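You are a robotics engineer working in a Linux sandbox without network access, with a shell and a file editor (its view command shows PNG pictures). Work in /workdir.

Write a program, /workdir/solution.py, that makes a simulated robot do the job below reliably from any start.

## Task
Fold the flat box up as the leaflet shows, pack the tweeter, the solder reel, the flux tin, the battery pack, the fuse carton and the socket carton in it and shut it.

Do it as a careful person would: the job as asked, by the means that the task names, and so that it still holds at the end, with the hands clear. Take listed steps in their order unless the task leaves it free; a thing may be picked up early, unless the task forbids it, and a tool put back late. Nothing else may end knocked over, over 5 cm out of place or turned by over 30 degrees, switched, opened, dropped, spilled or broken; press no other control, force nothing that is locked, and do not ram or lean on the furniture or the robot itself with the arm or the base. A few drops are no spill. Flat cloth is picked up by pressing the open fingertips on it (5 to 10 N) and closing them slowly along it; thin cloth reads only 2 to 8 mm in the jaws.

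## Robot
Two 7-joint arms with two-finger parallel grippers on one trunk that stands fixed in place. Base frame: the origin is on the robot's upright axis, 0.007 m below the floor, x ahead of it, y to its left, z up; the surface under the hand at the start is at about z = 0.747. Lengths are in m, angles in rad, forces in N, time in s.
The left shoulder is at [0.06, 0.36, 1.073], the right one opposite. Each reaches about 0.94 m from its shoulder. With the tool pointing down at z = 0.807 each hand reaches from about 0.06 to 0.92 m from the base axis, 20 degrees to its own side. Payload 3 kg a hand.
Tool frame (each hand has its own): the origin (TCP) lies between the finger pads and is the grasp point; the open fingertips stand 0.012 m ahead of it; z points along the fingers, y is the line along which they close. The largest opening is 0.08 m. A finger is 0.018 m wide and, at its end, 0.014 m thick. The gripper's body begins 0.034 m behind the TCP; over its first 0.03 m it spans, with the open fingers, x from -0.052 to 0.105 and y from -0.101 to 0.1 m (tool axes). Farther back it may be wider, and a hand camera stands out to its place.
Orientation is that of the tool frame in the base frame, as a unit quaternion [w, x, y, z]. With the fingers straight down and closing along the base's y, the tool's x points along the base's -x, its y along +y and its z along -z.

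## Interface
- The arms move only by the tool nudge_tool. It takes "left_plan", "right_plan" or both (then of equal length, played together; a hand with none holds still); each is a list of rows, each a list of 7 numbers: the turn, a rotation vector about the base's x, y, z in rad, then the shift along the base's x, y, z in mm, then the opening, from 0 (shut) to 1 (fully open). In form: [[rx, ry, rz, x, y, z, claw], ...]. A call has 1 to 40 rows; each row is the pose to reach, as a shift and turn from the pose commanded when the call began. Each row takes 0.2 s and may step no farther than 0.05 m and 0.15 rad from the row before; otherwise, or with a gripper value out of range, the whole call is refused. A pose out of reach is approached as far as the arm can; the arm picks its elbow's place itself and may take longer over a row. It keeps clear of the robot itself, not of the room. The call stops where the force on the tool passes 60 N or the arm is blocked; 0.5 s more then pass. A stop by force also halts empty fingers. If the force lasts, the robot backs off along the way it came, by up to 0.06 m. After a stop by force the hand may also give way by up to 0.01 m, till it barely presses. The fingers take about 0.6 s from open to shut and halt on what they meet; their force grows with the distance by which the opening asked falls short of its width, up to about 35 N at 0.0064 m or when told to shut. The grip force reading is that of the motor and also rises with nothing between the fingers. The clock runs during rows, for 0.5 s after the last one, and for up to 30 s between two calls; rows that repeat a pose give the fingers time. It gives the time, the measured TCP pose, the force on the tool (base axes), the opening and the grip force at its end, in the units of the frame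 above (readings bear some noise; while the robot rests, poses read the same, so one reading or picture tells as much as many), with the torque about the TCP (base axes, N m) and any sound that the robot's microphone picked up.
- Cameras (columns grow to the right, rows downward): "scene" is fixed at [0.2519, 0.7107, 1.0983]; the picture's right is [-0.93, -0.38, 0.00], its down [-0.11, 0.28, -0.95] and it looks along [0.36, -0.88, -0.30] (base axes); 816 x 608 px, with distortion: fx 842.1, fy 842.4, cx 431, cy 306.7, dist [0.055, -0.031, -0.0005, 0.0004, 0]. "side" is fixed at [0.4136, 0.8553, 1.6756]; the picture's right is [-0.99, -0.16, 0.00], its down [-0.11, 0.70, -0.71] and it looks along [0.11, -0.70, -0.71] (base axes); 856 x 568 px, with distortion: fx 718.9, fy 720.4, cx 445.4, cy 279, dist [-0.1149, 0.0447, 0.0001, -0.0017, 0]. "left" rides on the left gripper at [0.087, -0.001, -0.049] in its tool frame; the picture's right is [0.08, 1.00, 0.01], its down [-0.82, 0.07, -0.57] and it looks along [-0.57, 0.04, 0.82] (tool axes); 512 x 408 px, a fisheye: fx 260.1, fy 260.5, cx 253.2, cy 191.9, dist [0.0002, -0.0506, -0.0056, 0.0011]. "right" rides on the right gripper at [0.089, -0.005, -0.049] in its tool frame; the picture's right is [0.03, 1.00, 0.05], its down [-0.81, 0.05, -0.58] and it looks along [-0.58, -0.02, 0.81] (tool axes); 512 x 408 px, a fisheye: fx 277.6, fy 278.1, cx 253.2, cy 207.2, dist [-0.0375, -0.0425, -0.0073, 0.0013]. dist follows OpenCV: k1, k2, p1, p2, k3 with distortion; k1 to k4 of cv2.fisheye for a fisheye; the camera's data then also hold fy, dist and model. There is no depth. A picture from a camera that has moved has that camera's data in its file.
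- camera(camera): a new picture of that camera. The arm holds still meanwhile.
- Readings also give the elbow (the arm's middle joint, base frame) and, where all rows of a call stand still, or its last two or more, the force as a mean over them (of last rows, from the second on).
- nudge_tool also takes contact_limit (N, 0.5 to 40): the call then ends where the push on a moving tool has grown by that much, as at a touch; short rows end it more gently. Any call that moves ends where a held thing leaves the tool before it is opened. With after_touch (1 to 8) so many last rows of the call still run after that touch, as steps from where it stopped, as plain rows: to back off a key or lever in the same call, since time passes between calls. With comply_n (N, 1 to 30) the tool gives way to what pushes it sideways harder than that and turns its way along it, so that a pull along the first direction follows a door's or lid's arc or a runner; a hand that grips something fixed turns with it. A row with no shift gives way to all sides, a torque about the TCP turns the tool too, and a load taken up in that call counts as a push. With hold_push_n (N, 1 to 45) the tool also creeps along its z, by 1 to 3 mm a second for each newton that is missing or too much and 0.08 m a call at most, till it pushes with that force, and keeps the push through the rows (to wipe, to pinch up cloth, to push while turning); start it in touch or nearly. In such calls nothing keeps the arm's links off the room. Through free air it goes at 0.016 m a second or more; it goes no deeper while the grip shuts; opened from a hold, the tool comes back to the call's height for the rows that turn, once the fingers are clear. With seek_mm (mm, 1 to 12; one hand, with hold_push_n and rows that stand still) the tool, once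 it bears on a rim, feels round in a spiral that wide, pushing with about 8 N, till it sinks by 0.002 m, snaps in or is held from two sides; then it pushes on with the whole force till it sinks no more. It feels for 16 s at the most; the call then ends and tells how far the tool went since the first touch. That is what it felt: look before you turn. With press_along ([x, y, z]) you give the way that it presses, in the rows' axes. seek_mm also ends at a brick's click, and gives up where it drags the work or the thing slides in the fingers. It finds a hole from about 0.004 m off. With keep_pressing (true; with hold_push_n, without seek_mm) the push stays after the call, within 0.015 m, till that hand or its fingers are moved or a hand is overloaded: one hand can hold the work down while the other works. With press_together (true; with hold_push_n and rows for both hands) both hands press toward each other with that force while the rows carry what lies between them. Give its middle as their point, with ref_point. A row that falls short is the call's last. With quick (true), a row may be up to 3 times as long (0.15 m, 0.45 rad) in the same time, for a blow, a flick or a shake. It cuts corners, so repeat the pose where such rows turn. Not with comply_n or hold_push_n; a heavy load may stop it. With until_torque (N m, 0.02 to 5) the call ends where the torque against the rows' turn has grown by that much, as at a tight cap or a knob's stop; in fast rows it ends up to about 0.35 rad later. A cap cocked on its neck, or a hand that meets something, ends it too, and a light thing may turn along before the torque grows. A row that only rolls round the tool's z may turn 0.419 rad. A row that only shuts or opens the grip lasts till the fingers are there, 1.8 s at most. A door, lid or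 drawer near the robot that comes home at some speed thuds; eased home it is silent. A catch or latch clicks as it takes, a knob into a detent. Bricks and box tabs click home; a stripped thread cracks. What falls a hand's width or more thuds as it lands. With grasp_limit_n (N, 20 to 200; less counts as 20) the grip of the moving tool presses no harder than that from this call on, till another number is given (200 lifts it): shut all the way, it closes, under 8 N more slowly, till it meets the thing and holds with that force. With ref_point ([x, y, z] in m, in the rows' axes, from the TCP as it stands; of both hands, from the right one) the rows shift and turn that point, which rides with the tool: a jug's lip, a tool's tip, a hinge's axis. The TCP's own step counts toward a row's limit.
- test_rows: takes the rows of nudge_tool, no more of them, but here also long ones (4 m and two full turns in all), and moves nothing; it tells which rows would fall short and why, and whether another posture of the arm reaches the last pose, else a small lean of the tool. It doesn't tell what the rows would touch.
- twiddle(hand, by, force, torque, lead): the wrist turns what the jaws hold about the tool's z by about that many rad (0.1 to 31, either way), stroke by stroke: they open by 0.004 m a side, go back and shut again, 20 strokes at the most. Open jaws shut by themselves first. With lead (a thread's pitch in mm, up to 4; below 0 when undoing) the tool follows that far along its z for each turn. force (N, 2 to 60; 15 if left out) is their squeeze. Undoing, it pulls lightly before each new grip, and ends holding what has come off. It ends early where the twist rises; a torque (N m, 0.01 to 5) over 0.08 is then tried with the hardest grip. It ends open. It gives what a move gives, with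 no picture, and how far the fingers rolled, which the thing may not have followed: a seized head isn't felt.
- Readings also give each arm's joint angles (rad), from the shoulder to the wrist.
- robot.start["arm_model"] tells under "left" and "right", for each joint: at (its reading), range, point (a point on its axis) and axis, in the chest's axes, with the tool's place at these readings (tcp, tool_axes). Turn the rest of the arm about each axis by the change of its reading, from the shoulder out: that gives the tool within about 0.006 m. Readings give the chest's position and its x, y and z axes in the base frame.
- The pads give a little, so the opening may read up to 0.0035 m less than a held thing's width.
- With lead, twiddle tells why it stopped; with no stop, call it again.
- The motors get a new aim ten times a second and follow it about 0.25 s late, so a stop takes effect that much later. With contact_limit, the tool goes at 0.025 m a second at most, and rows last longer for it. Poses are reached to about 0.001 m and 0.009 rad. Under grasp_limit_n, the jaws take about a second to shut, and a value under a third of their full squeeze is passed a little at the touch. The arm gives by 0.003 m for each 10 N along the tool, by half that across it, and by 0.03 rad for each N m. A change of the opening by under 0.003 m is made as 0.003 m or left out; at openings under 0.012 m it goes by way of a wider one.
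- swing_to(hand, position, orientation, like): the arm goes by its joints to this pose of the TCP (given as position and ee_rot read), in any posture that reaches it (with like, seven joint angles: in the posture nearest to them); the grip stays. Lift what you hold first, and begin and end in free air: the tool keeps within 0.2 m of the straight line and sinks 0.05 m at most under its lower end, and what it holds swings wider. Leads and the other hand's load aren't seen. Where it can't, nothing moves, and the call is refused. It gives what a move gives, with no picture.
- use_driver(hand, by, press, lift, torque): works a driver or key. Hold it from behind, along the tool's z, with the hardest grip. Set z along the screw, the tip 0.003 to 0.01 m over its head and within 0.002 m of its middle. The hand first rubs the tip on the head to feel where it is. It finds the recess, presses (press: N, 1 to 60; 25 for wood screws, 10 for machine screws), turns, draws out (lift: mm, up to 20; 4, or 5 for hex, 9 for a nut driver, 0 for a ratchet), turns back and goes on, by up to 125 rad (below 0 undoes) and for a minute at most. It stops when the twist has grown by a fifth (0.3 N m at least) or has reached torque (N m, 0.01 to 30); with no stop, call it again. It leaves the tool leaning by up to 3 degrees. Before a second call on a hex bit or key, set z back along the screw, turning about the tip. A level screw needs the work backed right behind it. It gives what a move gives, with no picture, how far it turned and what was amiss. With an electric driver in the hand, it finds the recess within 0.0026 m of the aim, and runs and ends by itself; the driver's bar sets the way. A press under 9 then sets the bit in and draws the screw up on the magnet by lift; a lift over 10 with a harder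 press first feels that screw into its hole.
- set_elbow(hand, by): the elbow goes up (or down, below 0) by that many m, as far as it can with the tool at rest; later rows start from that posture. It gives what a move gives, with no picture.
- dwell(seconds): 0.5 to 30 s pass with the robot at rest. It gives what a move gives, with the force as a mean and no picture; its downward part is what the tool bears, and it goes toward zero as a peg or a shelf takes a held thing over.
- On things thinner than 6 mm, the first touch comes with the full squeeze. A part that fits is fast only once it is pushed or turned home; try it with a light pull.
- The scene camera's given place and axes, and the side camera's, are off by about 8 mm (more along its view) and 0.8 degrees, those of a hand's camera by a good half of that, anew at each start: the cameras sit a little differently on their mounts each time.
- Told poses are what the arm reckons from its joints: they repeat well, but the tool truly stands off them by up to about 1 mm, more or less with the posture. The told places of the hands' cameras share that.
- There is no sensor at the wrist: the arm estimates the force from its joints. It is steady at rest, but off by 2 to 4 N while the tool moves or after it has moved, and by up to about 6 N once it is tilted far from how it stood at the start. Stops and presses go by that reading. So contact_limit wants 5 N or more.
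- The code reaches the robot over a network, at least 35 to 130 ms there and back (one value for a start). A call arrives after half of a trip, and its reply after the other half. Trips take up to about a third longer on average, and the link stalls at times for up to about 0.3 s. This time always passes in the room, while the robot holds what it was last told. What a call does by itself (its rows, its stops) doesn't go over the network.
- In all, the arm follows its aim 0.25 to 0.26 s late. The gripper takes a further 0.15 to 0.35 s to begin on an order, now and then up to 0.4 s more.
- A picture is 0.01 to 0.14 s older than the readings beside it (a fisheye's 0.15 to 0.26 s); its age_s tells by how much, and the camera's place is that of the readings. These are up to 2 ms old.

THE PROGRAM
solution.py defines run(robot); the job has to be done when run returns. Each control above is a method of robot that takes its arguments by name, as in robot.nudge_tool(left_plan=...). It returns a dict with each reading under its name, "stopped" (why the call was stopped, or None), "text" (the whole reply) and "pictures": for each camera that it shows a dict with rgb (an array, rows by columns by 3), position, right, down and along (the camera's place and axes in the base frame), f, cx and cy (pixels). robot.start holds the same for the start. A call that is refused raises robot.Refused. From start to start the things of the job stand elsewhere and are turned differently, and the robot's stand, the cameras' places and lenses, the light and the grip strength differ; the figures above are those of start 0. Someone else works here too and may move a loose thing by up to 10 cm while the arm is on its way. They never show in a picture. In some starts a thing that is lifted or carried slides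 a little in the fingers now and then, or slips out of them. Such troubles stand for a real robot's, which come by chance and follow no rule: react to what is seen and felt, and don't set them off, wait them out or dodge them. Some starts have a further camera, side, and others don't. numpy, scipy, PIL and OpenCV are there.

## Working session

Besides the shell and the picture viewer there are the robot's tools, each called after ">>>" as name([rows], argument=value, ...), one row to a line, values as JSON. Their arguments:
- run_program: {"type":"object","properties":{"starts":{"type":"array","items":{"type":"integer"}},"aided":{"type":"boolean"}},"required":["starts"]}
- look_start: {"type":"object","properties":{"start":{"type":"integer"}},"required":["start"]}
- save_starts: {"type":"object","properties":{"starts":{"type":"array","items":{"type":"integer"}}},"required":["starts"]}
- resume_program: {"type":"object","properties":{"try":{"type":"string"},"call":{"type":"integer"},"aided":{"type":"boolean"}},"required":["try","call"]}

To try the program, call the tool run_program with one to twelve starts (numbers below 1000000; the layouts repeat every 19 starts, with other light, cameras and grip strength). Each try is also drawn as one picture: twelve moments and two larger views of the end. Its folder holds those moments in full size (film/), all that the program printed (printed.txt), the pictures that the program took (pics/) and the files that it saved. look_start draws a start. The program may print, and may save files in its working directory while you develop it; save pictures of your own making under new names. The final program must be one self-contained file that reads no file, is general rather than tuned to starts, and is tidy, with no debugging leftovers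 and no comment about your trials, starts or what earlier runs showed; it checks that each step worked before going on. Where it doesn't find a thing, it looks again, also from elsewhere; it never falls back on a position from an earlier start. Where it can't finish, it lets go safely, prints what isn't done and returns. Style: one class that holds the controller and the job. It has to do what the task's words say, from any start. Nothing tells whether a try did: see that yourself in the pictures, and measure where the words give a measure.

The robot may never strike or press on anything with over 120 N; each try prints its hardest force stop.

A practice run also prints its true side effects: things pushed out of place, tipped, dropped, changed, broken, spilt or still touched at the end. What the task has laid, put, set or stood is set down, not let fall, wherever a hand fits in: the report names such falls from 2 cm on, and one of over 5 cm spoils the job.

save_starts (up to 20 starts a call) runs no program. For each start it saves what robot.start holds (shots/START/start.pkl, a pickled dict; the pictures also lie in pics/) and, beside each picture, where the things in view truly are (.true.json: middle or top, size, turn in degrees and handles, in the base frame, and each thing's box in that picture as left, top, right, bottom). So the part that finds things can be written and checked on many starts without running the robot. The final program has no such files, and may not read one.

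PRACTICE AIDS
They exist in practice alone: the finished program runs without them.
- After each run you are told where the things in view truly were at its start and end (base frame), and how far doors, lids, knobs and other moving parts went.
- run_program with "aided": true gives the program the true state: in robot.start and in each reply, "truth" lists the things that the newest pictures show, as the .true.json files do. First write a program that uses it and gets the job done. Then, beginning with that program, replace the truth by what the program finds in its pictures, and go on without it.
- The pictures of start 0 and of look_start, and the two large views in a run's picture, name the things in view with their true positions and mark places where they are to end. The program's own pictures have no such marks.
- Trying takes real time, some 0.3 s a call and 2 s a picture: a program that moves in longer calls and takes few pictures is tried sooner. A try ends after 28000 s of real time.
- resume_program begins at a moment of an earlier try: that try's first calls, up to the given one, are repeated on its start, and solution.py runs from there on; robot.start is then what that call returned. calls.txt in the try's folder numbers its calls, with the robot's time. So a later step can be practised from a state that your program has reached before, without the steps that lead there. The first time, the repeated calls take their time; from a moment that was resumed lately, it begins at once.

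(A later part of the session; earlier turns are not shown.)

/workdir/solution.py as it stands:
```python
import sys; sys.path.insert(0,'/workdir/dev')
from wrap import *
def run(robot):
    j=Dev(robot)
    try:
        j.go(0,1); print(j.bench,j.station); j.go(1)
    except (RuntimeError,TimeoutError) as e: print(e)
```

```bash
cd /workdir/dev; sed -n 521,1100p job.py
```

```text
            try:
                self.move({hand: way[:1]}, 15)
                self.move({hand: way[1:]})
                self.lower({hand: end})
                break
            except RuntimeError as stop:
                print(f'Carrying the {name}: {stop}')
                if 'left the tool' in str(stop) or np.linalg.norm(self.aim[hand][0] - end[0]) < 10:
                    break
                self.balked.append(end)
        self.parts[name] = np.r_[self.aim[hand][0][:2], self.box[2], 180], ROUGH_SIZE
        free = opened(self.aim[hand], self.measured(hand)[2] + 12)
        self.move({hand: [free] * 3 + [raised(free, 25)]}, 7, grasp_limit_n=200)
        self.move({hand: [raised(free, 90)]}, 20)

    def clear_away(self, name):
        def harmless():
            return name in self.parts and not self.in_the_way(self.parts[name][0][:3], 34)

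        if not harmless():
            hand = self.sight(name)
            if not harmless():
                self.take(hand, name)
                self.set_aside(hand, name)
                self.sight(name)
        return harmless()

    def obstacles(self, but):
        """Points on top of all that stands on the bench, but for one part."""
        return np.concatenate([(CELLS + np.multiply.outer(self.box[2] + self.heights, Z))[self.heights > 0],
                               to_base(self.box, folded(self.angles)[0] + CARD / 2 * Z),
                               *[rim_of(*part) for name, part in self.parts.items() if name != but]])

    # ------------------------------------------------------------ making room

    def clutter(self, frame, low, high):
        return within(low, frame, CELLS[self.heights > 0], 10).sum() + 5 * within(high, frame, CELLS[self.heights >= TALL], 1).sum()

    def work_place(self):
        """The frame in which both arms reach all round the blank: square to the bench, near its front edge.

        The depths on offer keep the near panels' edges well off the bench's edge, on which a fingertip would catch.
        """
        def frame(depth, y):
            edge = self.bench[0] - (y - self.bench[1]) * sind(self.bench[3]) / cosd(self.bench[3])
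            return np.array([edge + depth, y, self.box[2], self.box[3] + (self.bench[3] - self.box[3] + 90) % 180 - 90])

        def cost(place):
            reach = from_shoulder('right', to_base(place, [[-175, 0, 0], [-165, 214, 0]]))[0].max()
            return (abs(place[0] - 520) + abs(place[1] - (30 if self.fore == 'left' else -80)) + 4 * max(reach - 772, 0)
                    + self.clutter(place, *FOLDING_ZONES))

        return min((frame(depth, y) for depth in (190, 175, 160, 112, 100, 88) for y in range(-150, 111, 10)), key=cost)

    def in_the_way(self, points, margin):
        zones = MOVING_ZONES if self.off_station() else FOLDING_ZONES[0]
        swept = [within(zones, frame, points, margin) for frame in np.linspace(self.box, self.station, 12)]
        return within(FOLDING_ZONES[0], self.station, points, margin) | np.any(swept, axis=0)

    def off_station(self):
        return (abs(self.box - self.station) > [25, 40, 9, 9]).any()

    def make_room(self):
        """Moves the loose parts out of the way. If a hand has met something, it first looks whether they have been moved."""
        self.inspect()
        if self.hindered:
            self.sight_all()
        for name in self.loose:
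            self.achieve(f'moving the {name} aside', self.clear_away, name)

    def set_aside(self, hand, name):
        """Sets the held part down on the nearest bare wood that is out of the way and leaves room to grip it."""
        taken = np.zeros(self.heights.shape, bool)
        cells = np.int32(np.round((self.obstacles(name) - CELLS[0, 0])[:, :2] / CELL))
        taken[tuple(np.clip(cells, 0, np.array(taken.shape) - 1).T)] = True
        reach, home = from_shoulder(hand, CELLS)
        spare = np.min([CELL * ndimage.distance_transform_edt(~taken) - 62,
                        CELL * ndimage.distance_transform_edt(self.heights < TALL) - 130,
                        -to_frame(self.bench, CELLS)[..., 0] - 55, 760 - reach, reach - 330], axis=0)
        tip, tool, _ = self.aim[hand]
        cost = apart(CELLS, tip) - 30 * np.minimum(spare, 0) + 1e4 * self.in_the_way(CELLS, 44)
        cost += sum(500 * (apart(CELLS, other[0]) < 60) for other in self.balked)
        best = np.unravel_index(cost.argmin(), cost.shape)
        pitch = np.degrees(np.arcsin(tool[2, 0]))
        self.carry(hand, name, (CELLS[best] + tip[2] * Z, turn(Z, home[best]) @ facing(0, -pitch), 0))

    def slide_box(self):
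        """Slides the box to its station: by the front wall once that stands, before that between a finger at each end."""
        def beside(off, up=0):
            return {hand: pusher(0, finger=np.sign(y))(abs(y) + off, up + max(1, .6 + 9 * abs(sind(sways[hand]))), NARROW, 4, sways[hand])
                    for hand, y in ends.items()}

        self.make_room()
        self.inspect()
        if (abs(self.box - self.station) < [8, 15, 9, 3]).all():
            return True
        if self.clicks:
            hold = {self.fore: on_front_wall()}
            self.grip_front_wall()
        else:
            ends = {self.fore: -177, self.aft: 319}
            sways = {hand: np.interp(from_shoulder(hand, to_base(self.box, y * Y))[0], (280, 400, 700), (16, 0, -10)) for hand, y in ends.items()}
            hold = beside(-2.5)
            self.come_down(beside(8, 4))
            self.work({hand: [beside(8)[hand], hold[hand]] for hand in HANDS}, 4)
        frames = np.linspace(self.box, self.station, 21)
        try:
            self.move({hand: [pose_to_base(frame, pose) for frame in frames] for hand, pose in hold.items()}, 10, contact_limit=40)
            self.box = frames[-1]
        finally:
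            if self.aft in hold:
                self.part_hands(*np.outer([15, -15], unit(self.aim[self.fore][0] - self.aim[self.aft][0])))
        self.rise()

    def move_back(self):
        """Moves the packed box to where a hand has room to lean toward the robot."""
        self.station = min((self.station + [by, 0, 0, 0] for by in (0, *range(20, 130, 10))),
                           key=lambda place: abs(place[0] - 560) + self.clutter(place, *SHUTTING_ZONES))
        return self.slide_box()

    # ------------------------------------------------------------ folding

    def pin(self, hand, pose, force=20):
        """Holds the box down, with fingertips that touch it in this pose."""
        self.come_down({hand: raised(pose, 5)})
        unloaded = self.reply[hand + '_contact_force'][2]
        self.work({hand: [raised(pose, -9)]}, 4)
        missing = force + unloaded - self.reply[hand + '_contact_force'][2]
        if missing > 3:
            self.work({hand: [raised(pose, -9 - min(missing / 1.7, 8))]}, 4)

    def expect(self, spans):
        """Notes the shapes that a fold toward these spans may leave."""
        self.outcomes = [{name: (1 - share) * self.angles[name] + share * np.mean(span) for name, span in spans.items()} for share in (.5, .8, 1)]

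    def crease(self, spans, fold, *arguments):
        """Makes a fold, till its creases are seen to rest within these spans."""
        self.inspect()
        made, self.made = self.made, False
        if made and all(low < self.angles[name] < high for name, (low, high) in spans.items()):
            self.outcomes = []
            return True
        self.keep_station()
        self.expect(spans)
        fold(*arguments)
        self.made = True

    def keep_station(self):
        self.make_room()
        self.inspect()
        if self.off_station():
            self.achieve('moving the box within reach', self.slide_box)

    def raise_edge(self, hand, pose, crease, length, top=48, tilt=3):
        """Walks a flat panel's edge up the back of a finger, and swings the panel up by it.

        Short panels need a firm push, which is gauged by how far the arm flexes.
        """
        edge, flex = crease + length, np.clip(280 / length, 3, 5.5)
        bite = 2 * flex
        self.come_down({hand: pose(edge + 8, 4, NARROW)})
        self.work({hand: [pose(edge + 8, -1, NARROW, 4, 0), pose(edge - 6, -1, NARROW, 4, 0), pose(edge - 6, 2, NARROW, 0, 0)]}, 4)
        for _ in range(3 if length < 50 else 2):
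            self.work({hand: [pose(edge - bite + abs(twist) / 10, 2, NARROW, sway=sway + tilt, twist=twist) for sway, twist in WALK]})
            bite += np.clip(2 * (flex - apart(self.measured(hand)[0], self.aim[hand][0])), 0, flex / 2)
        arc = [pose(crease + length * cosd(angle) - np.interp(angle, (20, 48), (bite, 7.5)),
                    max(2, length * sind(angle) - 6 - length / 45), NARROW, sway=0)
               for angle in (0, 14, *range(20, top, 10), top)]
        self.work({hand: arc}, max(3, length / 14))

    def side_pusher(self, hand, y, stagger=0, swivel=0):
        """The left hand takes the near side and the right hand the far one; they lean apart, for their wrists to pass."""
        mirror, s = (1 if each == 'left' else -1 for each in (self.fore, hand))
        return pusher(mirror * (swivel - 90 * s), (y - mirror * s * stagger) * Y, mirror, -13)

    def fold_side(self, s, y, crease, length):
        """Folds up a side wall or a wing with one hand, while the other holds the blank down across from it."""
        hand, other = HANDS[::s]
        push, hold = self.side_pusher(hand, y, 28), self.side_pusher(other, y, 48, 20)(52, CARD + 1, lean=2.5)
        ready = {each: [self.side_pusher(each, y, 70)(135 - gap / 2, 90, gap)] for each, gap in ((hand, NARROW), (other, WIDE))}
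        self.work(ready)
        for each in HANDS:
            self.tuck_elbow(each)
        self.pin(other, hold, 28)
        self.raise_edge(hand, push, crease, length, tilt=-3)
        self.spread(hand)
        self.work({hand: [push(crease + 33, length - 14, NARROW)] * 3}, 8)
        self.work({hand: [push(crease + 35, 55, NARROW)] + ready[hand], other: [raised(hold, 55)] + ready[other]}, 20)

    def set_sides(self):
        """Bends both side walls far over, so that they spring back upright."""
        push = {hand: self.side_pusher(hand, 0) for hand in HANDS}
        self.come_down({hand: pose(139, 25, NARROW) for hand, pose in push.items()})
        self.work({hand: [pose(120, 26, NARROW), pose(88, 26)] for hand, pose in push.items()}, 5)
        self.work({hand: [pose(*on_face(96.5, 36, angle), lean=-6) for angle in (135, 144, 153)] for hand, pose in push.items()}, 5)
        self.wait(4)
        self.work({hand: [pose(76, 52, lean=-6), pose(90, 95)] for hand, pose in push.items()}, 10)

    def pin_floor(self, force=20):
        self.pin(self.aft, (np.array([0, 60, CARD + 2]), facing(90, 0, 14), WIDE), force)

    def pin_front_wall(self, x):
        self.pin(self.fore, (np.array([x, -78, 50]), facing(-90, 0, -14), WIDE))

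    def grip_front_wall(self):
        self.come_down({self.fore: opened(on_front_wall(), 30)})
        self.work({self.fore: [on_front_wall()] * 4}, grasp_limit_n=25)
        if not 5 < self.measured(self.fore)[2] < 14:
            raise RuntimeError('the front wall was missed')

    def fold_ear(self, name, top):
        """Swings an ear in with the shut fingers, far enough that it springs back square."""
        s, end, _ = np.sign(CREASES[name][0])
        hand = self.fore if end < 0 else self.aft
        hinge = np.array([s * (98.5 - 1.5 * end), end * 78.4, 24])

        def pose(angle, off=0):
            along, behind = np.array([-s * sind(angle), end * cosd(angle), 0]), np.array([s * cosd(angle), end * sind(angle), 0])
            off += 4.5 + 11 * abs(cosd(angle)) + 6 * abs(sind(angle))
            return hinge + 42 * along + off * behind, facing(90 * end, 0, 10 * end), 0

        self.keep_station()
        if end < 0:
            self.pin_floor()
        else:
            self.pin_front_wall(-20 * s)
        self.come_down({hand: pose(0, 8)})
        self.work({hand: [pose(angle) for angle in np.linspace(0, top, 11)]}, 12)
        self.wait(4)
        self.work({hand: [pose(angle) for angle in np.linspace(top, 70, 5)] + [raised(pose(70), 60)]}, 20)
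        self.rise()
        view, = self.look_from({hand: pose_to_base(self.box, ((60 * s, 100 * end, 135), facing(90 * end, 0, 10 * end), WIDE))})
        self.angles[name] = ear_angle(view, self.box, self.angles, name)
        return self.angles[name] > top / 2

    def lock_front(self):
        """The front wall is locked once both of its tabs have clicked, and it is felt to stand after it was let go."""
        if self.clicks > 1:
            self.angles, self.outcomes = {**self.angles, **dict.fromkeys(LATCHED, 89.0)}, []
            self.inspect()
            self.grip_front_wall()
            self.rise()
            return True
        self.inspect()
        if self.outcomes and not self.clicks:
            self.unfold_front()
        self.keep_station()
        self.fold_front()

    def unfold_front(self):
        """Lays a front wall that has sprung back flat again, for a fresh start."""
        self.pin_floor()
        way = [(np.array([0, y, z]), facing(0), WIDE) for y, z in ((-88, 42), (-155, 38), (-180, 25), (-195, 12), (-200, 1))]
        self.come_down({self.fore: way[0]})
        self.work({self.fore: way}, 5)
        self.wait(4)
        self.rise()
        self.angles.update(front=0.0, top=0.0, inner=0.0)
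        self.clicks, self.outcomes = 0, []

    def fold_front(self):
        """Raises the front wall and rolls the inner wall over the ears."""
        push = pusher(0, finger=-1)
        self.pin_floor(25)
        self.expect(LATCHED)
        self.raise_edge(self.fore, push, 81.5, 95.5, 68)
        for out, z, lean in ((79, 86, 0), (63, 84, 0), (53, 75, 0), (52, 66, -4), (48, 57, -8), (46, 49, -10), (47, 40, -8)):
            self.work({self.fore: [push(out, z, lean=lean)] * 3}, 6)
        self.work({self.aft: [((0, 60, 20), facing(90, 0, 14), WIDE), ((0, 200, 100), facing(90), WIDE)]}, 15)
        for out, z, lean in ((52, 34, -5), (50, 20, 0), (54, 9, 0), (58, 5, 0)):
            self.squeeze([push(out - FINGER, z, 84.5 - out, lean)])
        for _ in range(ATTEMPTS):
            self.press_tabs()
            if self.clicks > 1:
                break
        free = np.array([0, -78, 13]), facing(0, -15), WIDE
        self.squeeze([free] * 3 + [raised(free, 25)])
        self.rise()

    def press_tabs(self):
        """Squeezes the double wall shut, in several bites if its tabs drag, and presses them home with the palm.

        Firm jaws hold the tabs over their slots; jaws that only just touch let them slide all the way in.
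        """
        def palm(z, gap):
            return (0, -78, z), facing(0, -15), gap

        low = (0, -78, 6.5), facing(0), 0
        for _ in range(12):
            self.squeeze([low] * 6)
            thickness = self.measured(self.fore)[2]
            self.squeeze([opened(low, thickness + 4)] * 3)
            if thickness < 10:
                break
        for gap in (0, thickness):
            self.squeeze([palm(10, thickness + 4)] * 3)
            self.squeeze([palm(9, gap)] * 6, 20)
            for z in (3, -2, -5, -7, -9):
                if self.reply[self.fore + '_contact_force'][2] < 39:
                    self.squeeze([palm(z, gap)], 20)
            self.squeeze([palm(5, gap)], 20)
        self.squeeze([palm(11, 13), opened(low, 13)])

    def squeeze(self, way, force=200):
        """Moves the fore hand slowly about the double wall, whose giving way reads as a lost grip."""
        for _ in range(3):
            try:
                return self.work({self.fore: way}, 4, grasp_limit_n=force)
            except RuntimeError as stop:
                if 'left the tool' not in str(stop):
                    raise

    def fold_back(self):
        """Raises the back wall. The box is tilted for a moment, for a finger to get under the flat lid's end."""
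        arc = [at_lid_end(slope, 192.5, 31 - slope / 8) for slope in range(27, 118, 9)]
        self.grip_front_wall()
        self.come_down({self.aft: pushing(330, 57, 18, -100)})
        self.work({self.fore: [on_front_wall(tilt) for tilt in range(0, 15, 2)]})
        self.work({self.aft: [pushing(295, 57, 18, -100)]}, 10)
        self.work({self.fore: [on_front_wall(tilt) for tilt in range(14, -1, -2)] + [raised(on_front_wall(), -4)]})
        self.work({self.aft: arc}, 12)
        self.work({self.aft: arc[:1:-1] + [raised(arc[2], 100)]}, 20)
        self.rise()

    def lay_out_lid(self):
        """Lays the lid on the bench again, for its wings and flap."""
        push = pusher(0, -45 * X)
        arc = [push(radius * cosd(angle) - 25.5, CARD + radius * sind(angle)) for angle, radius in (
            (80, 212), (65, 208), (50, 200), (35, 192), (20, 190), (8, 190), (2, 190))]
        self.work({self.aft: [push(10, 255)]})
        self.pin_front_wall(0)
        self.work({self.aft: arc}, 20)
        self.work({self.aft: [push(164.5, 1)]}, 4)
        self.wait(4)
        self.work({self.aft: arc[-2:2:-1]}, 20)
        self.rise()

    def fold_flap(self):
        """Folds the lid's flap only so far that it will spring against the front wall, and so hold the lid shut."""
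        push, hold = pusher(0, -35 * X), (np.array([-10, 150, CARD + 2]), facing(-90, 0, -12), WIDE)
        self.work({self.aft: [push(327, 120, NARROW)]})
        self.tuck_elbow(self.aft)
        self.pin(self.fore, hold)
        self.raise_edge(self.aft, push, 279.6, 39.4)
        self.spread(self.aft)
        arc = [push(*on_face(279.6, 31, angle)) for angle in (70, 90, 110, 125)]
        self.work({self.aft: [push(292, 22), *arc]}, 4)
        self.work({self.fore: [raised(hold, 20), ((-10, 120, 90), *hold[1:]), ((0, -40, 90), *hold[1:])]}, 15)
        self.work({self.aft: arc[::-1] + [push(305, 35), push(305, 80)]}, 8)

    # ------------------------------------------------------------ packing and shutting

    def stowed(self, name):
        """Whether a part was last seen on the box's floor, clear of the other parts and of the slots yet to be filled."""
        places = {part: to_frame(self.box, place[:3])[:2] for part, (place, _) in self.parts.items()}
        inside = {part: place for part, place in places.items() if (abs(place) < [85, 66]).all()}
        return name in inside and all(np.linalg.norm(inside[name] - inside.get(other, SLOTS[other][:2])) > (33 if other in inside else 43)
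                                      for other in PARTS if other != name)

    def stow(self, name):
        if not self.stowed(name):
            self.inspect()
        hand = self.sight(name)
        if self.stowed(name):
            return True
        self.made = True
        if self.take(hand, name):
            x, y, heading = SLOTS[name]
            z = self.aim[hand][0][2] - self.box[2] + CARD
            self.carry(hand, name, pose_to_base(self.box, ((x, y, z), facing(heading), 0)))
        else:
            self.set_aside(hand, name)

    def pack(self):
        """Packs the parts that are not seen in the box."""
        view, self.made = self.close_up(self.fore, to_base(self.box, 20 * X)), False
        missing = [name for name in PARTS if not (self.stowed(name) and self.refit(view, name, 55) and self.stowed(name))]
        for name in missing:
            self.achieve(f'packing the {name}', self.stow, name)
        self.loose = ()
        return not self.made

    def shut(self):
        """Lowers the lid, with its wings and then its flap tucked in, till it lies level and hides the parts' colours."""
        self.inspect()
        level = self.angles['back'] + self.angles['lid'] > 172 and agreement(self.views, self.box, self.angles) > .82
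        view, = self.look_from({self.fore: pose_to_base(self.box, ((0, -20, 245), facing(-60), WIDE))})
        floor = to_base(self.box, lattice(np.arange(-80, 81, 4), np.arange(0, 61, 4), [18])[:, :, 0])
        if np.mean(np.ptp(np.nan_to_num(colours(view, floor)), axis=2) > .15) > .02 or self.angles['back'] < 60:
            self.keep_station()
            self.set_back()
            self.tuck_wings()
        elif level and self.proud < 2:
            return True
        else:
            self.work({self.fore: [pushing(-160, 160, -20)]})
            self.come_down({self.aft: on_top(64, *STRIDES[-1])})
        self.tuck_flap()

    def set_back(self):
        """Bends the back wall upright, so that the lid springs back only half way."""
        arc = [at_lid_end(slope, 154.6, 17 - slope / 24) for slope in range(0, 118, 9)]
        self.grip_front_wall()
        self.come_down({self.aft: pushing(315, 10, 18, -100)})
        self.work({self.fore: [raised(on_front_wall(), -4)]})
        self.outcomes = LID_STATES
        self.work({self.aft: arc}, 12)
        self.wait(4)
        self.work({self.aft: arc[:4:-1]}, 20)

    def tuck_wings(self):
        """Swings the lid down with both wings held in, till they lie between the side walls.

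        They are clamped where the lid rests, and led so far forward that the back wall stands even if the box slides along.
        """
        def both(*bends):
            return {hand: [shifted(pose(85, *bend), np.interp(sum(bend), (95, 118), (0, -24)) * Y) for bend in bends]
                    for hand, pose in ((self.fore, at_near_wing), (self.aft, astride_far_wing))}

        def clamping():
            return np.subtract(self.reply[self.fore + '_contact_force'], self.reply[self.aft + '_contact_force']) @ axes_of(self.box)[:, 0]

        rest, free = (44, max(12, self.angles['lid'] - 3)), opened(on_front_wall(), 30)
        swing = [bend for bend in ((55, 20), (66, 29), (76, 34), (82, 36)) if sum(bend) > sum(rest)] + [(92, 38)]
        self.work({self.aft: [astride_far_wing(122, 38, 10, 135), astride_far_wing(122, *rest)]}, 12)
        self.work({self.fore: [free] * 4 + [raised(free, 50), ((0, -150, 110), facing(-90), WIDE)]}, 20, grasp_limit_n=200)
        self.tuck_elbow(self.fore)
        self.work({self.fore: [((150, -100, 120), facing(-100, 15), WIDE), at_near_wing(135, 66, 29), at_near_wing(128, *rest)]})
        try:
            slack = clamping()
            self.work(both(rest), 4)
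            if clamping() < slack + 5:
                raise RuntimeError('the wings were missed')
            self.work(both(*swing), 8)
            for bend in np.linspace((92, 41), (90, 64), 9):
                if self.load() < 18:
                    self.work(both(bend), 4)
        finally:
            self.part_hands(axes_of(self.box) @ [45, 0, 0], axes_of(self.box) @ [-17, 0, 8])
        self.box = np.r_[to_base(self.box, -23 * Y), self.box[3]]
        self.work({self.fore: [((160, -180, 100), facing(-90), WIDE)]}, 20)
        self.work({self.aft: [astride_far_wing(105, 90, 64, slant=-4)] + [on_top(64, *stride) for stride in STRIDES]}, 5)

    def tuck_flap(self):
        """Squares the box between the hands, guides the flap in behind the front wall, and presses the lid home."""
        self.work({self.fore: [pushing(-150, 135, -20)]})
        self.tuck_elbow(self.fore)
        self.work({self.fore: [pushing(y, z, -30) for y, z in ((-145, 80), (-125, 39), (-84, 39))]}, 8)
        self.work({self.aft: [on_top(70)]}, 5)
        self.work({self.fore: [pushing(-120, 45, -30)] + [pushing(y, z, -35) for y, z in ((-120, 88), (-92, 82), (-64, 65))]}, 6)
        self.work({self.aft: [on_top(81)], self.fore: [pushing(-65, 61, -35)]}, 4)
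        self.work({self.fore: [pushing(-100, 65, -35), pushing(-215, 110, -1)]}, 20)
        self.work({self.aft: [on_top(93)]}, 4)
        self.wait(4)
        self.proud = self.measured(self.aft)[0][2] - self.box[2] - on_top(90)[0][2]
        self.work({self.aft: [on_top(85), on_top(80, 100)]}, 4)
        self.rise()

    # ------------------------------------------------------------ the job

    def steps(self):
        return [('finding the box', self.survey),
                ('moving the box within reach', self.slide_box),
                ('folding the near side', self.crease, {'side+': (33, 70)}, self.fold_side, 1, 0, 96.5, 45.5),
                ('folding the far side', self.crease, {'side-': (33, 70)}, self.fold_side, -1, 0, 96.5, 45.5),
                ('setting the sides upright', self.crease, UPRIGHT, self.set_sides),
                ('folding the near front ear', self.fold_ear, 'front ear+', 138),
                ('folding the far front ear', self.fold_ear, 'front ear-', 138),
                ('locking the front wall', self.lock_front),
                ('folding the near back ear', self.fold_ear, 'back ear+', 157),
                ('folding the far back ear', self.fold_ear, 'back ear-', 157),
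                ('raising the back wall', self.crease, {'back': (25, 70), 'lid': (-10, 45)}, self.fold_back),
                ('laying out the lid', self.crease, {'back': (-10, 16), 'lid': (-6, 22)}, self.lay_out_lid),
                ('folding the near wing', self.crease, {'wing+': (40, 72)}, self.fold_side, 1, 220, 92, 38),
                ('folding the far wing', self.crease, {'wing-': (40, 72)}, self.fold_side, -1, 220, 92, 38),
                ('folding the flap', self.crease, {'flap': (40, 100)}, self.fold_flap),
                ('packing the parts', self.pack),
                ('moving the box back', self.move_back),
                ('shutting the lid', self.shut)]

    def run(self):
        steps = self.steps()
        for k, step in enumerate(steps):
            try:
                self.achieve(*step)
            except TimeoutError as failure:
                self.back_off()
                return print(f'Gave up {failure}. Not done:', ', '.join(task for task, *_ in steps[k:]))
        print('The box is folded, packed and shut.')
```

```bash
cd /workdir/dev; cat t62.py; cp t62.py ../solution.py; cat wrap.py; cat T H
```

```text
import sys; sys.path.insert(0,'/workdir/dev')
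from wrap import *
def t(j): j.split=1; Job.tuck_flap(j); j.split=0
Dev.tuck_flap=t
def run(robot):
    job.ATTEMPTS=2
    j=Dev(robot,'136_start62/1479')
    try: j.go(17,18)
    except (RuntimeError,TimeoutError) as e: print(e)
import sys,pickle,warnings,traceback; sys.path.insert(0,'/workdir/dev'); warnings.simplefilter('ignore')
import job
from job import *
np.set_printoptions(precision=1,suppress=True,linewidth=200)
NAMES={'front wall':'front','wall top':'top','inner wall':'inner','back wall':'back','lid':'lid','lid flap':'flap'}
for a,b in(('side','side'),('front ear','front ear'),('back ear','back ear'),('lid wing','wing')): NAMES['right '+a]=b+'+'; NAMES['left '+a]=b+'-'
SH=lambda n:''.join(w[0] for w in n.split())+(n[-1] if n[-1] in'+-' else n[1])
class Proxy:
    def __init__(s,r,n): s.r=r; s.n=n; s.start=r.start; s.Refused=r.Refused; s.T={}; s.age={}; s.eat(r.start)
    def eat(s,x):
        for t in x.get('truth',[]): s.T[t['name']]=t; s.age[t['name']]=s.n
    def __getattr__(s,k):
        def f(**a):
            x=getattr(s.r,k)(**a); s.n+=1; s.eat(x)
            if 'clock' in x:
                s.clock=x['clock']; g=sys._getframe(1)
                while g.f_code.co_name in('move','work','wait','squeeze'): g=g.f_back
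                j=getattr(s,'job',None); ex=[l for l in x['text'].split('\n') if not l.startswith(('left_','right_','chest','clock','left joints','right joints','stops so far','hardest press'))]
                if ex and k!='swing_to': print('  !',s.n,g.f_code.co_name,[e[:90] for e in ex],file=open('rep.txt','a'))
                if j is not None and j.box is not None:
                    j.reply=x; t=f'{s.n} {s.clock:.0f}s {g.f_code.co_name}:{g.f_lineno}'
                    for h in HANDS:
                        if h+'_plan' in a or np.linalg.norm(x[h+'_contact_force'])>8: t+=f" {h[0]}{to_frame(j.box,j.measured(h)[0]).round()} f{(np.array(x[h+'_contact_force'])@axes_of(j.box)).round()} g{x[h+'_finger_gap']*1000:.0f}"
                    open('joints.txt','a').write(repr((s.n,g.f_code.co_name,[x[h+'_joint angles'] for h in HANDS],[x[h+'_elbow'] for h in HANDS]))+'\n')
                    open('log.txt','a').write(' '.join((t+' '+j.truth()).replace('. ',' ').replace('.]',']').split())+'\n')
            return x
        return f
class Dev(Job):
    def __init__(s,robot,state=None,call=None):
        n=0; robot.start.setdefault('arm_model',pickle.load(open('/workdir/shots/0/start.pkl','rb'))['arm_model'])
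        if state: n=int(state.split('/')[1]); D=pickle.load(open(f'/workdir/runs/{state}.pkl','rb')); fresh='left_position' in robot.start; robot.start.update({} if fresh else D['reply'])
        super().__init__(Proxy(robot,n)); s.robot.job=s; s.shown={}
        if state:
            s.clicks=D.get('heard','').count('click'); s.__dict__.update(D); s.robot.T={**D['T'],**s.robot.T}; s.robot.clock=robot.start['clock']
            s.parts={k:(p,ROUGH_SIZE if z[0]==56 else z) for k,(p,z) in s.parts.items()}
            s.views=[{**v,'rgb':np.float32(v['rgb']),'grey':np.float32(v['rgb']).mean(2)} for v in s.views]
            if call: s.robot.n=call; s.reply=robot.start; s.aim={h:s.measured(h) for h in HANDS}
    def true_angles(s):
        A={NAMES[n[9:]]:t['now'] for n,t in s.robot.T.items() if 'now' in t and n[9:] in NAMES}
        T,age=s.robot.T,s.robot.age; L='flat box lid'
        if age.get(L,0)>age.get('flat box back wall',0):
            b=T['flat box']; _,y,z=to_frame(np.r_[np.array(b['centre'])*1000,b['yaw']],np.array(T[L]['centre'])*1000)
            A['back']=np.degrees(np.arctan2(z,y-80.5)-np.arctan2(76.5*sind(A['lid']),45+76.5*cosd(A['lid'])))
        return A if s.fore=='left' else {k.translate({43:45,45:43}):v for k,v in A.items()}
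    def truth(s):
        b=s.robot.T.get('flat box')
        if not b: return ''
        return f"b{to_frame(s.box,np.array(b['centre'])*1000).round()} y{(b['yaw']-s.box[3]+180)%360-180:.0f} "+(f"t{b['tilt']} " if b['tilt'] else '')+' '.join(f'{SH(k)}={v:.0f}' for k,v in s.true_angles().items() if abs(v-s.shown.get(k,0))>1.5 and not s.shown.update({k:v}))
    def save(s,pre=''):
        D={k:v for k,v in s.__dict__.items() if k!='robot'}; D['tangles']=s.true_angles(); D['T']=dict(s.robot.T)
        D['views']=[{**v,'rgb':np.float16(v['rgb']),'grey':None} for v in s.views]
        D['reply']={k:v for k,v in s.reply.items() if k!='pictures'}
        pickle.dump(D,open(f'{pre}{s.robot.n}.pkl','wb'))
    def work(s,ways,*a,**k):
        if not getattr(s,'split',0): return super().work(ways,*a,**k)
        for i in range(0,max(map(len,ways.values())),s.split): super().work({h:w[i:i+s.split] or w[-1:] for h,w in ways.items()},*a,**k)
    def go(s,first=0,last=99):
        for k,(task,*a) in list(enumerate(s.steps()))[first:last]:
            try: s.achieve(task,*a)
            finally: s.report(f'#{k}')
    def inspect(s,*a,**k):
        new=not s.views
        try: return super().inspect(*a,**k)
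        finally:
            if new and s.views: s.save()
    def close_up(s,hand,place):
        v=super().close_up(hand,place); s.views=[v]; s.save('c'); s.views=[]; return v
    def report(s,tag):
        A=s.true_angles(); s.__dict__.setdefault('told',{})
        print(s.robot.n,f'{s.robot.clock:.0f}s',tag,'%.2f'%agreement(s.views,s.box,s.angles),' '.join(s.truth().split()),' '.join(f'{SH(k)}={v:.0f}/{s.angles[k]:.0f}' for k,v in A.items() if abs(v-s.told.get(k,0))>2.5 and not s.told.update({k:v})),file=open('rep.txt','a'))
        s.save()
#!/bin/bash
# T run n [skip]: log from the first tuck_flap on
a=$(grep -m1 tuck_flap ../runs/$1/log.txt | cut -d' ' -f1); ./F $1 $((a+${3:-0})) $((a+$2)) | sed 's/set_back/sb/; s/tuck_wings/tw/; s/tuck_flap/tf/; s/grip_front_wall/gfw/; s/ g7.//g' | cut -c1-140
#!/bin/bash
# H run n : log from the start of the shutting
a=$(grep "#16" ../runs/$1/rep.txt | cut -d' ' -f1); ./F $1 $((a+${3:-0})) $((a+$2)) | sed 's/set_back/sb/; s/tuck_wings/tw/; s/tuck_flap/tf/; s/grip_front_wall/gfw/' | cut -c1-150
```

>>> resume_program(try="136_start62", call=1479, aided=true)

```text
start 62: the program ran to its end; ended at 2759 s after 114 calls; force stops 0; side effects: none; picture: runs/146_start62/film.png
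truly, at the start (base frame, m): flat box middle [0.532, 0.061, 0.736], turned -176.0 degrees; tweeter middle [0.587, 0.359, 0.745], turned 160.0 degrees; flat box inside top [0.532, 0.059, 0.738], turned -176.0 degrees; solder reel middle [0.679, -0.215, 0.745], turned 140.0 degrees; flux tin middle [0.504, 0.292, 0.744], turned -41.0 degrees; battery pack middle [0.394, -0.275, 0.742], turned -67.0 degrees; fuse carton middle [0.61, 0.291, 0.744], turned -178.0 degrees; socket carton middle [0.552, -0.312, 0.744], turned 127.0 degrees; flat box inner wall middle [0.521, 0.216, 0.736], turned to 0.0 degrees (shut 90.0, open 0.0); flat box wall top middle [0.523, 0.191, 0.736], turned to -0.0 degrees (shut 90.0, open 0.0); flat box front wall middle [0.525, 0.165, 0.736], turned to -0.0 degrees (shut 90.0, open 0.0); flat box left front ear middle [0.643, 0.176, 0.736], turned to -0.0 degrees (shut 90.0, open 0.0); flat box lid middle [0.546, -0.142, 0.736], turned to 0.0 degrees (shut 90.0, open 0.0); flat box lid flap middle [0.553, -0.236, 0.736], turned to 0.0 degrees (shut 90.0, open 0.0); flat box left lid wing middle [0.655, -0.137, 0.736], turned to 0.0 degrees (shut 90.0, open 0.0); flat box back wall middle [0.539, -0.043, 0.736], turned to -0.0 degrees (shut 90.0, open 0.0)
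truly, at the end (base frame, m): flat box middle [0.531, 0.03, 0.736], turned -179.0 degrees; tweeter middle [0.532, -0.017, 0.748], turned -179.0 degrees; flat box inside top [0.531, 0.028, 0.738], turned -179.0 degrees; solder reel middle [0.579, -0.01, 0.748], turned 92.0 degrees; flux tin middle [0.48, -0.019, 0.747], turned 3.0 degrees; battery pack middle [0.526, 0.047, 0.745], turned 1.0 degrees; fuse carton middle [0.47, 0.046, 0.747], turned -179.0 degrees; socket carton middle [0.574, -0.355, 0.744], turned -180.0 degrees; flat box lid flap middle [0.534, -0.086, 0.932], turned to 64.8 degrees (shut 90.0, open 0.0); flat box left lid wing middle [0.635, -0.075, 0.851], turned to 55.4 degrees (shut 90.0, open 0.0); flat box lid middle [0.534, -0.091, 0.846], turned to 33.1 degrees (shut 90.0, open 0.0); flat box right lid wing middle [0.434, -0.079, 0.851], turned to 65.0 degrees (shut 90.0, open 0.0); flat box left back ear middle [0.604, -0.046, 0.759], turned to 90.6 degrees (shut 90.0, open 0.0); flat box right back ear middle [0.461, -0.049, 0.759], turned to 91.8 degrees (shut 90.0, open 0.0); flat box back wall middle [0.533, -0.066, 0.753], turned to 49.2 degrees (shut 90.0, open 0.0); flat box right side middle [0.434, 0.028, 0.759], turned to 88.9 degrees (shut 90.0, open 0.0)
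truly, parts that move: flat box inner wall turns from 90 (shut) to 0 (open) degrees: 0 at the start, 0 to 94 on the way, 93.2 at the end; flat box wall top turns from 90 (shut) to 0 (open) degrees: -0 at the start, -0 to 86.7 on the way, 84.5 at the end; flat box front wall turns from 90 (shut) to 0 (open) degrees: -0 at the start, -0 to 89.5 on the way, 89.4 at the end; flat box left front ear turns from 90 (shut) to 0 (open) degrees: -0 at the start, -0 to -0 on the way, -0 at the end; flat box lid turns from 90 (shut) to 0 (open) degrees: 0 at the start, 0 to 63.3 on the way, 33.1 at the end; flat box lid flap turns from 90 (shut) to 0 (open) degrees: 0 at the start, 0 to 65 on the way, 64.8 at the end; flat box left lid wing turns from 90 (shut) to 0 (open) degrees: 0 at the start, 0 to 99 on the way, 55.4 at the end; flat box back wall turns from 90 (shut) to 0 (open) degrees: -0 at the start, -0 to 89.2 on the way, 49.2 at the end
Setback in shutting the lid: the wings were missed
shutting the lid
```

```bash
cd /workdir/dev; cat ../runs/146_start62/rep.txt | cut -c1-200; cut -c1-150 ../runs/146_start62/log.txt | sed 's/set_back/sb/; s/tuck_wings/tw/; s/tuck_flap/tf/; s/grip_front_wall/gfw/; s/ g7.//g'
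```

```text
1593 2759s #17 0.00 b[-2. -1. 1.] y1 to=84/89 li=33/31 ba=49/50 w+=65/55
1480 2532s look_from:326 l[ 0 -20 245] f[ 2 -1 0] g80 b[2 2 1] y0
1482 2533s tuck_elbow:297 b[2 2 1] y0
1483 2535s look_from:326 l[ 19 -140 220] f[1 0 0] g80 r[-45 239 240] f[ 0 -0 -2] b[2 2 1] y0
1486 2536s tuck_elbow:297 b[2 2 1] y0
1487 2538s tuck_elbow:297 b[2 2 1] y0
1488 2540s hover:260 l[ -1 -78 95] f[0 1 0] g30 b[2 2 1] y0
1489 2542s tuck_elbow:297 b[2 2 1] y0
1490 2543s tuck_elbow:297 b[2 2 1] y0
1491 2544s lower:255 l[ -0 -78 50] f[1 1 1] g30 b[2 2 1] y0
1492 2546s lower:256 l[ -0 -77 22] f[ 0 1 -0] g30 b[2 2 1] y0
1493 2549s gfw:727 l[ -0 -77 22] f[ 0 1 -0] g10 b[2 2 1] y0 in=94
1494 2549s hover:260 r[-56 256 211] f[ 1 -1 -3] b[2 1 1] y0
1495 2550s hover:260 r[-66 273 182] f[-1 -2 -4] b[2 2 1] y0
1496 2551s hover:260 r[-78 290 152] f[ 0 -1 -3] b[2 2 1] y0
1497 2552s hover:260 r[-89 307 124] f[ 2 -1 -4] b[2 2 1] y0
1498 2553s hover:260 r[-100 324 95] f[ 1 -1 -3] b[2 2 1] y0
1499 2555s lower:255 r[-100 324 35] f[-2 -1 0] b[2 1 1] y0
1500 2556s lower:256 r[-100 323 7] f[ 1 -0 0] b[2 2 1] y0
1501 2557s sb:925 l[ -1 -77 22] f[ 2 -1 10] g10 b[2 2 1] y0
1502 2558s tuck_elbow:297 l[ -1 -77 22] f[2 1 9] g10 b[1 2 1] y0
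1503 2563s sb:927 l[ -1 -77 22] f[1 0 9] g10 r[-100 205 139] f[-0 -1 -3] g80 b[1 2 1] y0 li=12 ba=44
1504 2568s sb:927 l[ -1 -77 22] f[1 0 9] g10 r[-100 31 171] f[-0 1 -4] g80 b[1 2 1] y0 li=25 ba=90
1505 2572s sb:928 l[ -1 -77 22] f[ 1 -0 9] g10 b[1 2 1] y0
1506 2575s sb:929 l[ -1 -77 22] f[ 1 -0 9] g10 r[-100 176 157] f[ 0 -2 -1] g80 b[1 2 1] y0 li=12 ba=53
1507 2577s sb:929 l[ -1 -77 22] f[ 1 -0 10] g10 r[-99 233 113] f[-0 -1 -1] g80 b[1 2 1] y0 li=10 ba=41
1508 2579s tw:945 l[ -1 -77 22] f[1 1 9] g10 r[-85 182 134] f[-1 -0 -3] g80 b[1 2 1] y0 ba=46
1509 2583s tw:946 l[ -0 -150 110] f[ 1 1 -1] g80 b[2 1 1] y0
1510 2584s tuck_elbow:297 b[2 1 1] y0
1511 2587s tw:948 l[177 158 123] f[1 0 1] g80 b[2 1 1] y0
1512 2590s tw:951 l[137 158 123] f[11 -2 0] r[-51 183 135] f[-9 1 -6] g80 b[9 1 1] y0 w-=88 w+=118
1513 2597s tw:954 l[137 -56 109] f[ 9 -3 -0] r[-52 -19 138] f[-7 2 2] g80 b[ 1 -23 1] y3 li=38 w-=99 ba=90 w+=104
1514 2598s tw:957 l[137 -61 105] f[ 8 -1 -2] r[-52 -23 134] f[-6 4 4] g80 b[ 1 -23 1] y3 li=40
1515 2599s tw:957 l[138 -65 100] f[ 9 -3 -2] r[-52 -27 129] f[-8 2 6] g80 b[ -0 -23 1] y3 li=43 w+=102
1516 2600s tw:957 l[139 -68 96] f[ 9 -3 -2] r[-52 -30 126] f[-9 1 6] g80 b[ -0 -21 1] y4 li=46
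1517 2601s tw:957 l[138 -72 92] f[11 -4 -2] r[-52 -32 122] f[-9 2 6] g80 b[ -0 -20 2] y4 li=48 w+=100
1518 2602s tw:957 l[138 -75 87] f[12 -4 -4] r[-53 -35 117] f[-8 4 5] g80 b[ -0 -19 2] y4 t1 li=51 w+=98
1519 2603s tw:957 l[138 -78 82] f[10 -5 -3] r[-53 -38 112] f[-8 3 6] g80 b[ -0 -18 3] y4 t1 li=54
1520 2604s tw:957 l[139 -81 78] f[12 -4 -2] r[-53 -40 107] f[-11 3 6] g80 b[ 1 -17 4] y4 t2 li=58 w+=95
1521 2605s tw:957 l[139 -84 72] f[12 -5 -2] r[-53 -42 102] f[-10 3 6] g80 b[ 1 -16 5] y4 t2 li=61
1522 2606s tw:957 l[139 -86 67] f[12 -5 -3] r[-53 -44 97] f[-10 3 5] g80 b[ 1 -15 6] y4 t3 li=63 w+=93
1523 2608s part_hands:280 l[181 -85 68] f[-0 1 0] g80 r[-64 -47 100] f[ 3 -2 -4] g80 b[ -8 -22 1] y3 li=60 w-=87 w+=87
1524 2610s tw:961 l[ 160 -180 101] f[ 1 1 -0] g80 b[-9 -1 1] y3
1525 2615s tw:962 r[ 0 11 87] f[ 2 -1 -3] g54 b[ -2 -23 1] y3 li=55
1526 2620s tw:962 r[-0 69 55] f[-0 -2 -2] g80 b[ -2 -74 1] y1 li=40 w-=56 ba=64 w+=65
1527 2622s tf:966 l[ 1 -158 132] f[ 1 0 -2] g80 b[ -2 -75 1] y1
1528 2624s tf:968 l[ 1 -152 76] f[1 1 1] g80 b[ -2 -77 1] y1
1529 2626s tf:968 l[ 1 -133 34] f[ 3 2 -0] g80 b[ -2 -77 1] y1
1530 2628s tf:968 l[ 0 -92 34] f[1 0 0] g80 b[ -2 -78 1] y1
1531 2629s tf:969 r[ 0 47 56] f[-0 2 -3] g80 b[ -1 -102 1] y1
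1532 2632s tf:970 l[ 0 -127 41] f[2 1 0] g80 b[ -1 -102 1] y1 ba=62
1533 2634s tf:970 l[ 1 -127 83] f[ 3 2 -1] g80 b[ -1 -104 1] y1
1534 2635s tf:970 l[ 1 -100 76] f[ 2 1 -1] g80 b[ -0 -104 1] y1
1535 2638s tf:970 l[ 0 -72 60] f[ 1 0 -1] g80 b[ -0 -105 1] y1
1536 2639s tf:971 l[ -1 -72 56] f[ 2 -0 -0] g80 r[-0 47 43] f[ 1 -2 -1] g80 b[ -0 -106 1] y1
1537 2640s tf:972 l[ -0 -108 60] f[ 2 1 -2] g80 b[ -0 -107 1] y1
1538 2642s tf:972 l[ -0 -224 110] f[0 1 0] g80 b[ -0 -109 1] y1 li=39
1539 2644s tf:973 r[-0 47 28] f[ 0 -0 -1] g80 b[ -0 -111 1] y1
1540 2648s tf:974 b[ -0 -112 1] y1
1541 2649s tf:976 r[ 0 47 37] f[ 1 -1 -5] g80 b[ -0 -112 1] y1 ba=61
1542 2651s tf:976 r[-0 64 41] f[-1 -2 -2] g80 b[ -0 -112 1] y1 li=36 ba=55
1543 2653s rise:274 l[ -0 -224 110] f[ 0 0 -0] g80 r[ 0 64 110] f[ 3 -2 -3] g80 b[ -0 -112 1] y1
1544 2656s look_from:326 l[ 17 -154 202] f[0 0 1] g80 r[-38 211 218] f[ 1 -2 -4] g80 b[ -0 -112 1] y1 li=33 ba=48
1545 2657s look_from:326 l[ 20 -140 220] f[1 1 1] g80 r[-45 240 240] f[ 1 -2 -3] g80 b[ -0 -112 1] y1
1548 2659s tuck_elbow:297 b[ -0 -112 1] y1
1549 2666s look_from:326 l[ 0 -20 245] f[ 2 -0 0] g80 b[2 1 1] y0
1551 2668s look_from:326 l[ 20 -140 221] f[1 1 0] g80 r[-45 240 240] f[-0 0 -3] g80 b[2 1 1] y0
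1554 2670s tuck_elbow:297 b[2 1 1] y0
1555 2678s hover:260 l[ -0 -78 94] f[1 1 2] g30 b[2 0 1] y0
1556 2680s tuck_elbow:297 b[2 0 1] y0
1557 2681s lower:255 l[ 0 -78 50] f[ 1 1 -1] g30 b[2 0 1] y0
1558 2683s lower:256 l[ -0 -78 22] f[2 0 2] g30 b[2 0 1] y0
1559 2686s gfw:727 l[ -0 -78 22] f[2 1 2] g10 b[2 1 1] y0
1560 2692s slide_box:628 l[ 3 58 22] f[0 1 2] g10 b[ 6 137 1] y-1
1561 2695s rise:274 l[ 0 -79 109] f[1 1 1] g20 r[-49 102 240] f[ 0 -2 -1] g80 b[2 1 1] y0 to=85
1562 2696s look_from:326 l[ 10 -110 165] f[ 1 1 -0] g50 r[-47 171 240] f[-0 -0 0] g80 b[2 1 1] y0
1563 2698s look_from:326 l[ 18 -132 207] f[ 0 0 -0] r[-46 223 240] f[ 1 -3 -4] g80 b[2 1 1] y0
1564 2699s look_from:326 l[ 20 -140 220] f[1 0 0] g80 r[-45 240 240] f[ 2 -2 -2] g80 b[2 1 1] y0
1567 2701s tuck_elbow:297 b[2 1 1] y0
1568 2707s hover:260 l[ 0 -78 95] f[2 1 2] g30 b[2 0 1] y-0
1569 2708s tuck_elbow:297 b[2 0 1] y-0
1570 2710s lower:255 l[ 0 -78 50] f[ 1 -0 1] g30 b[2 0 1] y-0
1571 2712s lower:256 l[ -0 -78 22] f[ 1 -0 1] g30 b[2 0 1] y-0
1572 2714s gfw:727 l[ -0 -78 22] f[1 0 1] g10 b[2 1 1] y-0
1573 2715s hover:260 r[-56 256 212] f[ 1 -2 -1] g80 b[3 0 1] y-0
1574 2716s hover:260 r[-67 273 182] f[ 0 -2 -2] g80 b[3 0 1] y-0
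1575 2716s hover:260 r[-78 290 154] f[ 0 -0 -2] g80 b[3 0 1] y-0
1576 2718s tuck_elbow:297 b[2 1 1] y-0
1577 2718s hover:260 r[-89 307 124] f[ 0 -2 -3] g80 b[3 1 1] y-0
1578 2719s hover:260 r[-100 324 95] f[ 0 0 -2] g80 b[3 1 1] y-0
1579 2721s lower:255 r[-100 324 35] f[ 0 -1 -0] g80 b[3 0 1] y-0
1580 2723s lower:256 r[-100 324 7] f[ 1 -2 -1] g80 b[3 0 1] y-0
1581 2724s sb:925 l[ -1 -78 22] f[ 1 -1 9] g10 b[2 1 1] y-0
1582 2727s sb:927 l[ -1 -78 22] f[ 1 -0 9] g10 r[-99 244 98] f[ 0 1 -5] g80 b[2 1 1] y-0
1583 2733s sb:927 l[ -1 -78 22] f[1 0 9] g10 r[-100 30 171] f[ 1 1 -1] g80 b[2 1 1] y-0 li=44 ba=76
1584 2738s sb:928 l[ -1 -78 22] f[ 1 -0 9] g10 b[2 1 1] y-0
1585 2740s sb:929 l[ -1 -78 22] f[ 1 -1 9] g10 r[-100 163 164] f[ 0 -3 -2] g80 b[2 1 1] y-0 li=33 ba=48
1586 2742s sb:929 l[ -1 -78 22] f[ 1 -1 9] g10 r[-100 233 113] f[ 1 -1 -3] g80 b[2 1 1] y-0
1587 2744s tw:945 l[ -1 -78 22] f[1 1 9] g10 r[-86 152 149] f[ 1 -0 -4] g80 b[2 1 1] y-0
1588 2748s tw:946 l[ 0 -150 110] f[1 1 0] g80 b[2 1 1] y-0
1589 2750s tuck_elbow:297 b[2 1 1] y-0
1590 2753s tw:948 l[178 124 132] f[ 0 -1 1] g80 b[2 1 1] y-0
1591 2755s tw:951 l[133 124 133] f[ 2 -0 -1] g80 r[-49 151 149] f[-2 -1 -2] g80 b[-2 -1 1] y1
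1592 2757s part_hands:280 l[179 124 132] f[-1 1 1] g80 r[-66 151 157] f[ 3 -1 -4] g80 b[-2 -1 1] y1
1593 2759s rise:274 l[179 123 132] f[-1 0 1] g80 r[-66 151 157] f[ 3 -1 -4] g80 b[-2 -1 1] y1
```

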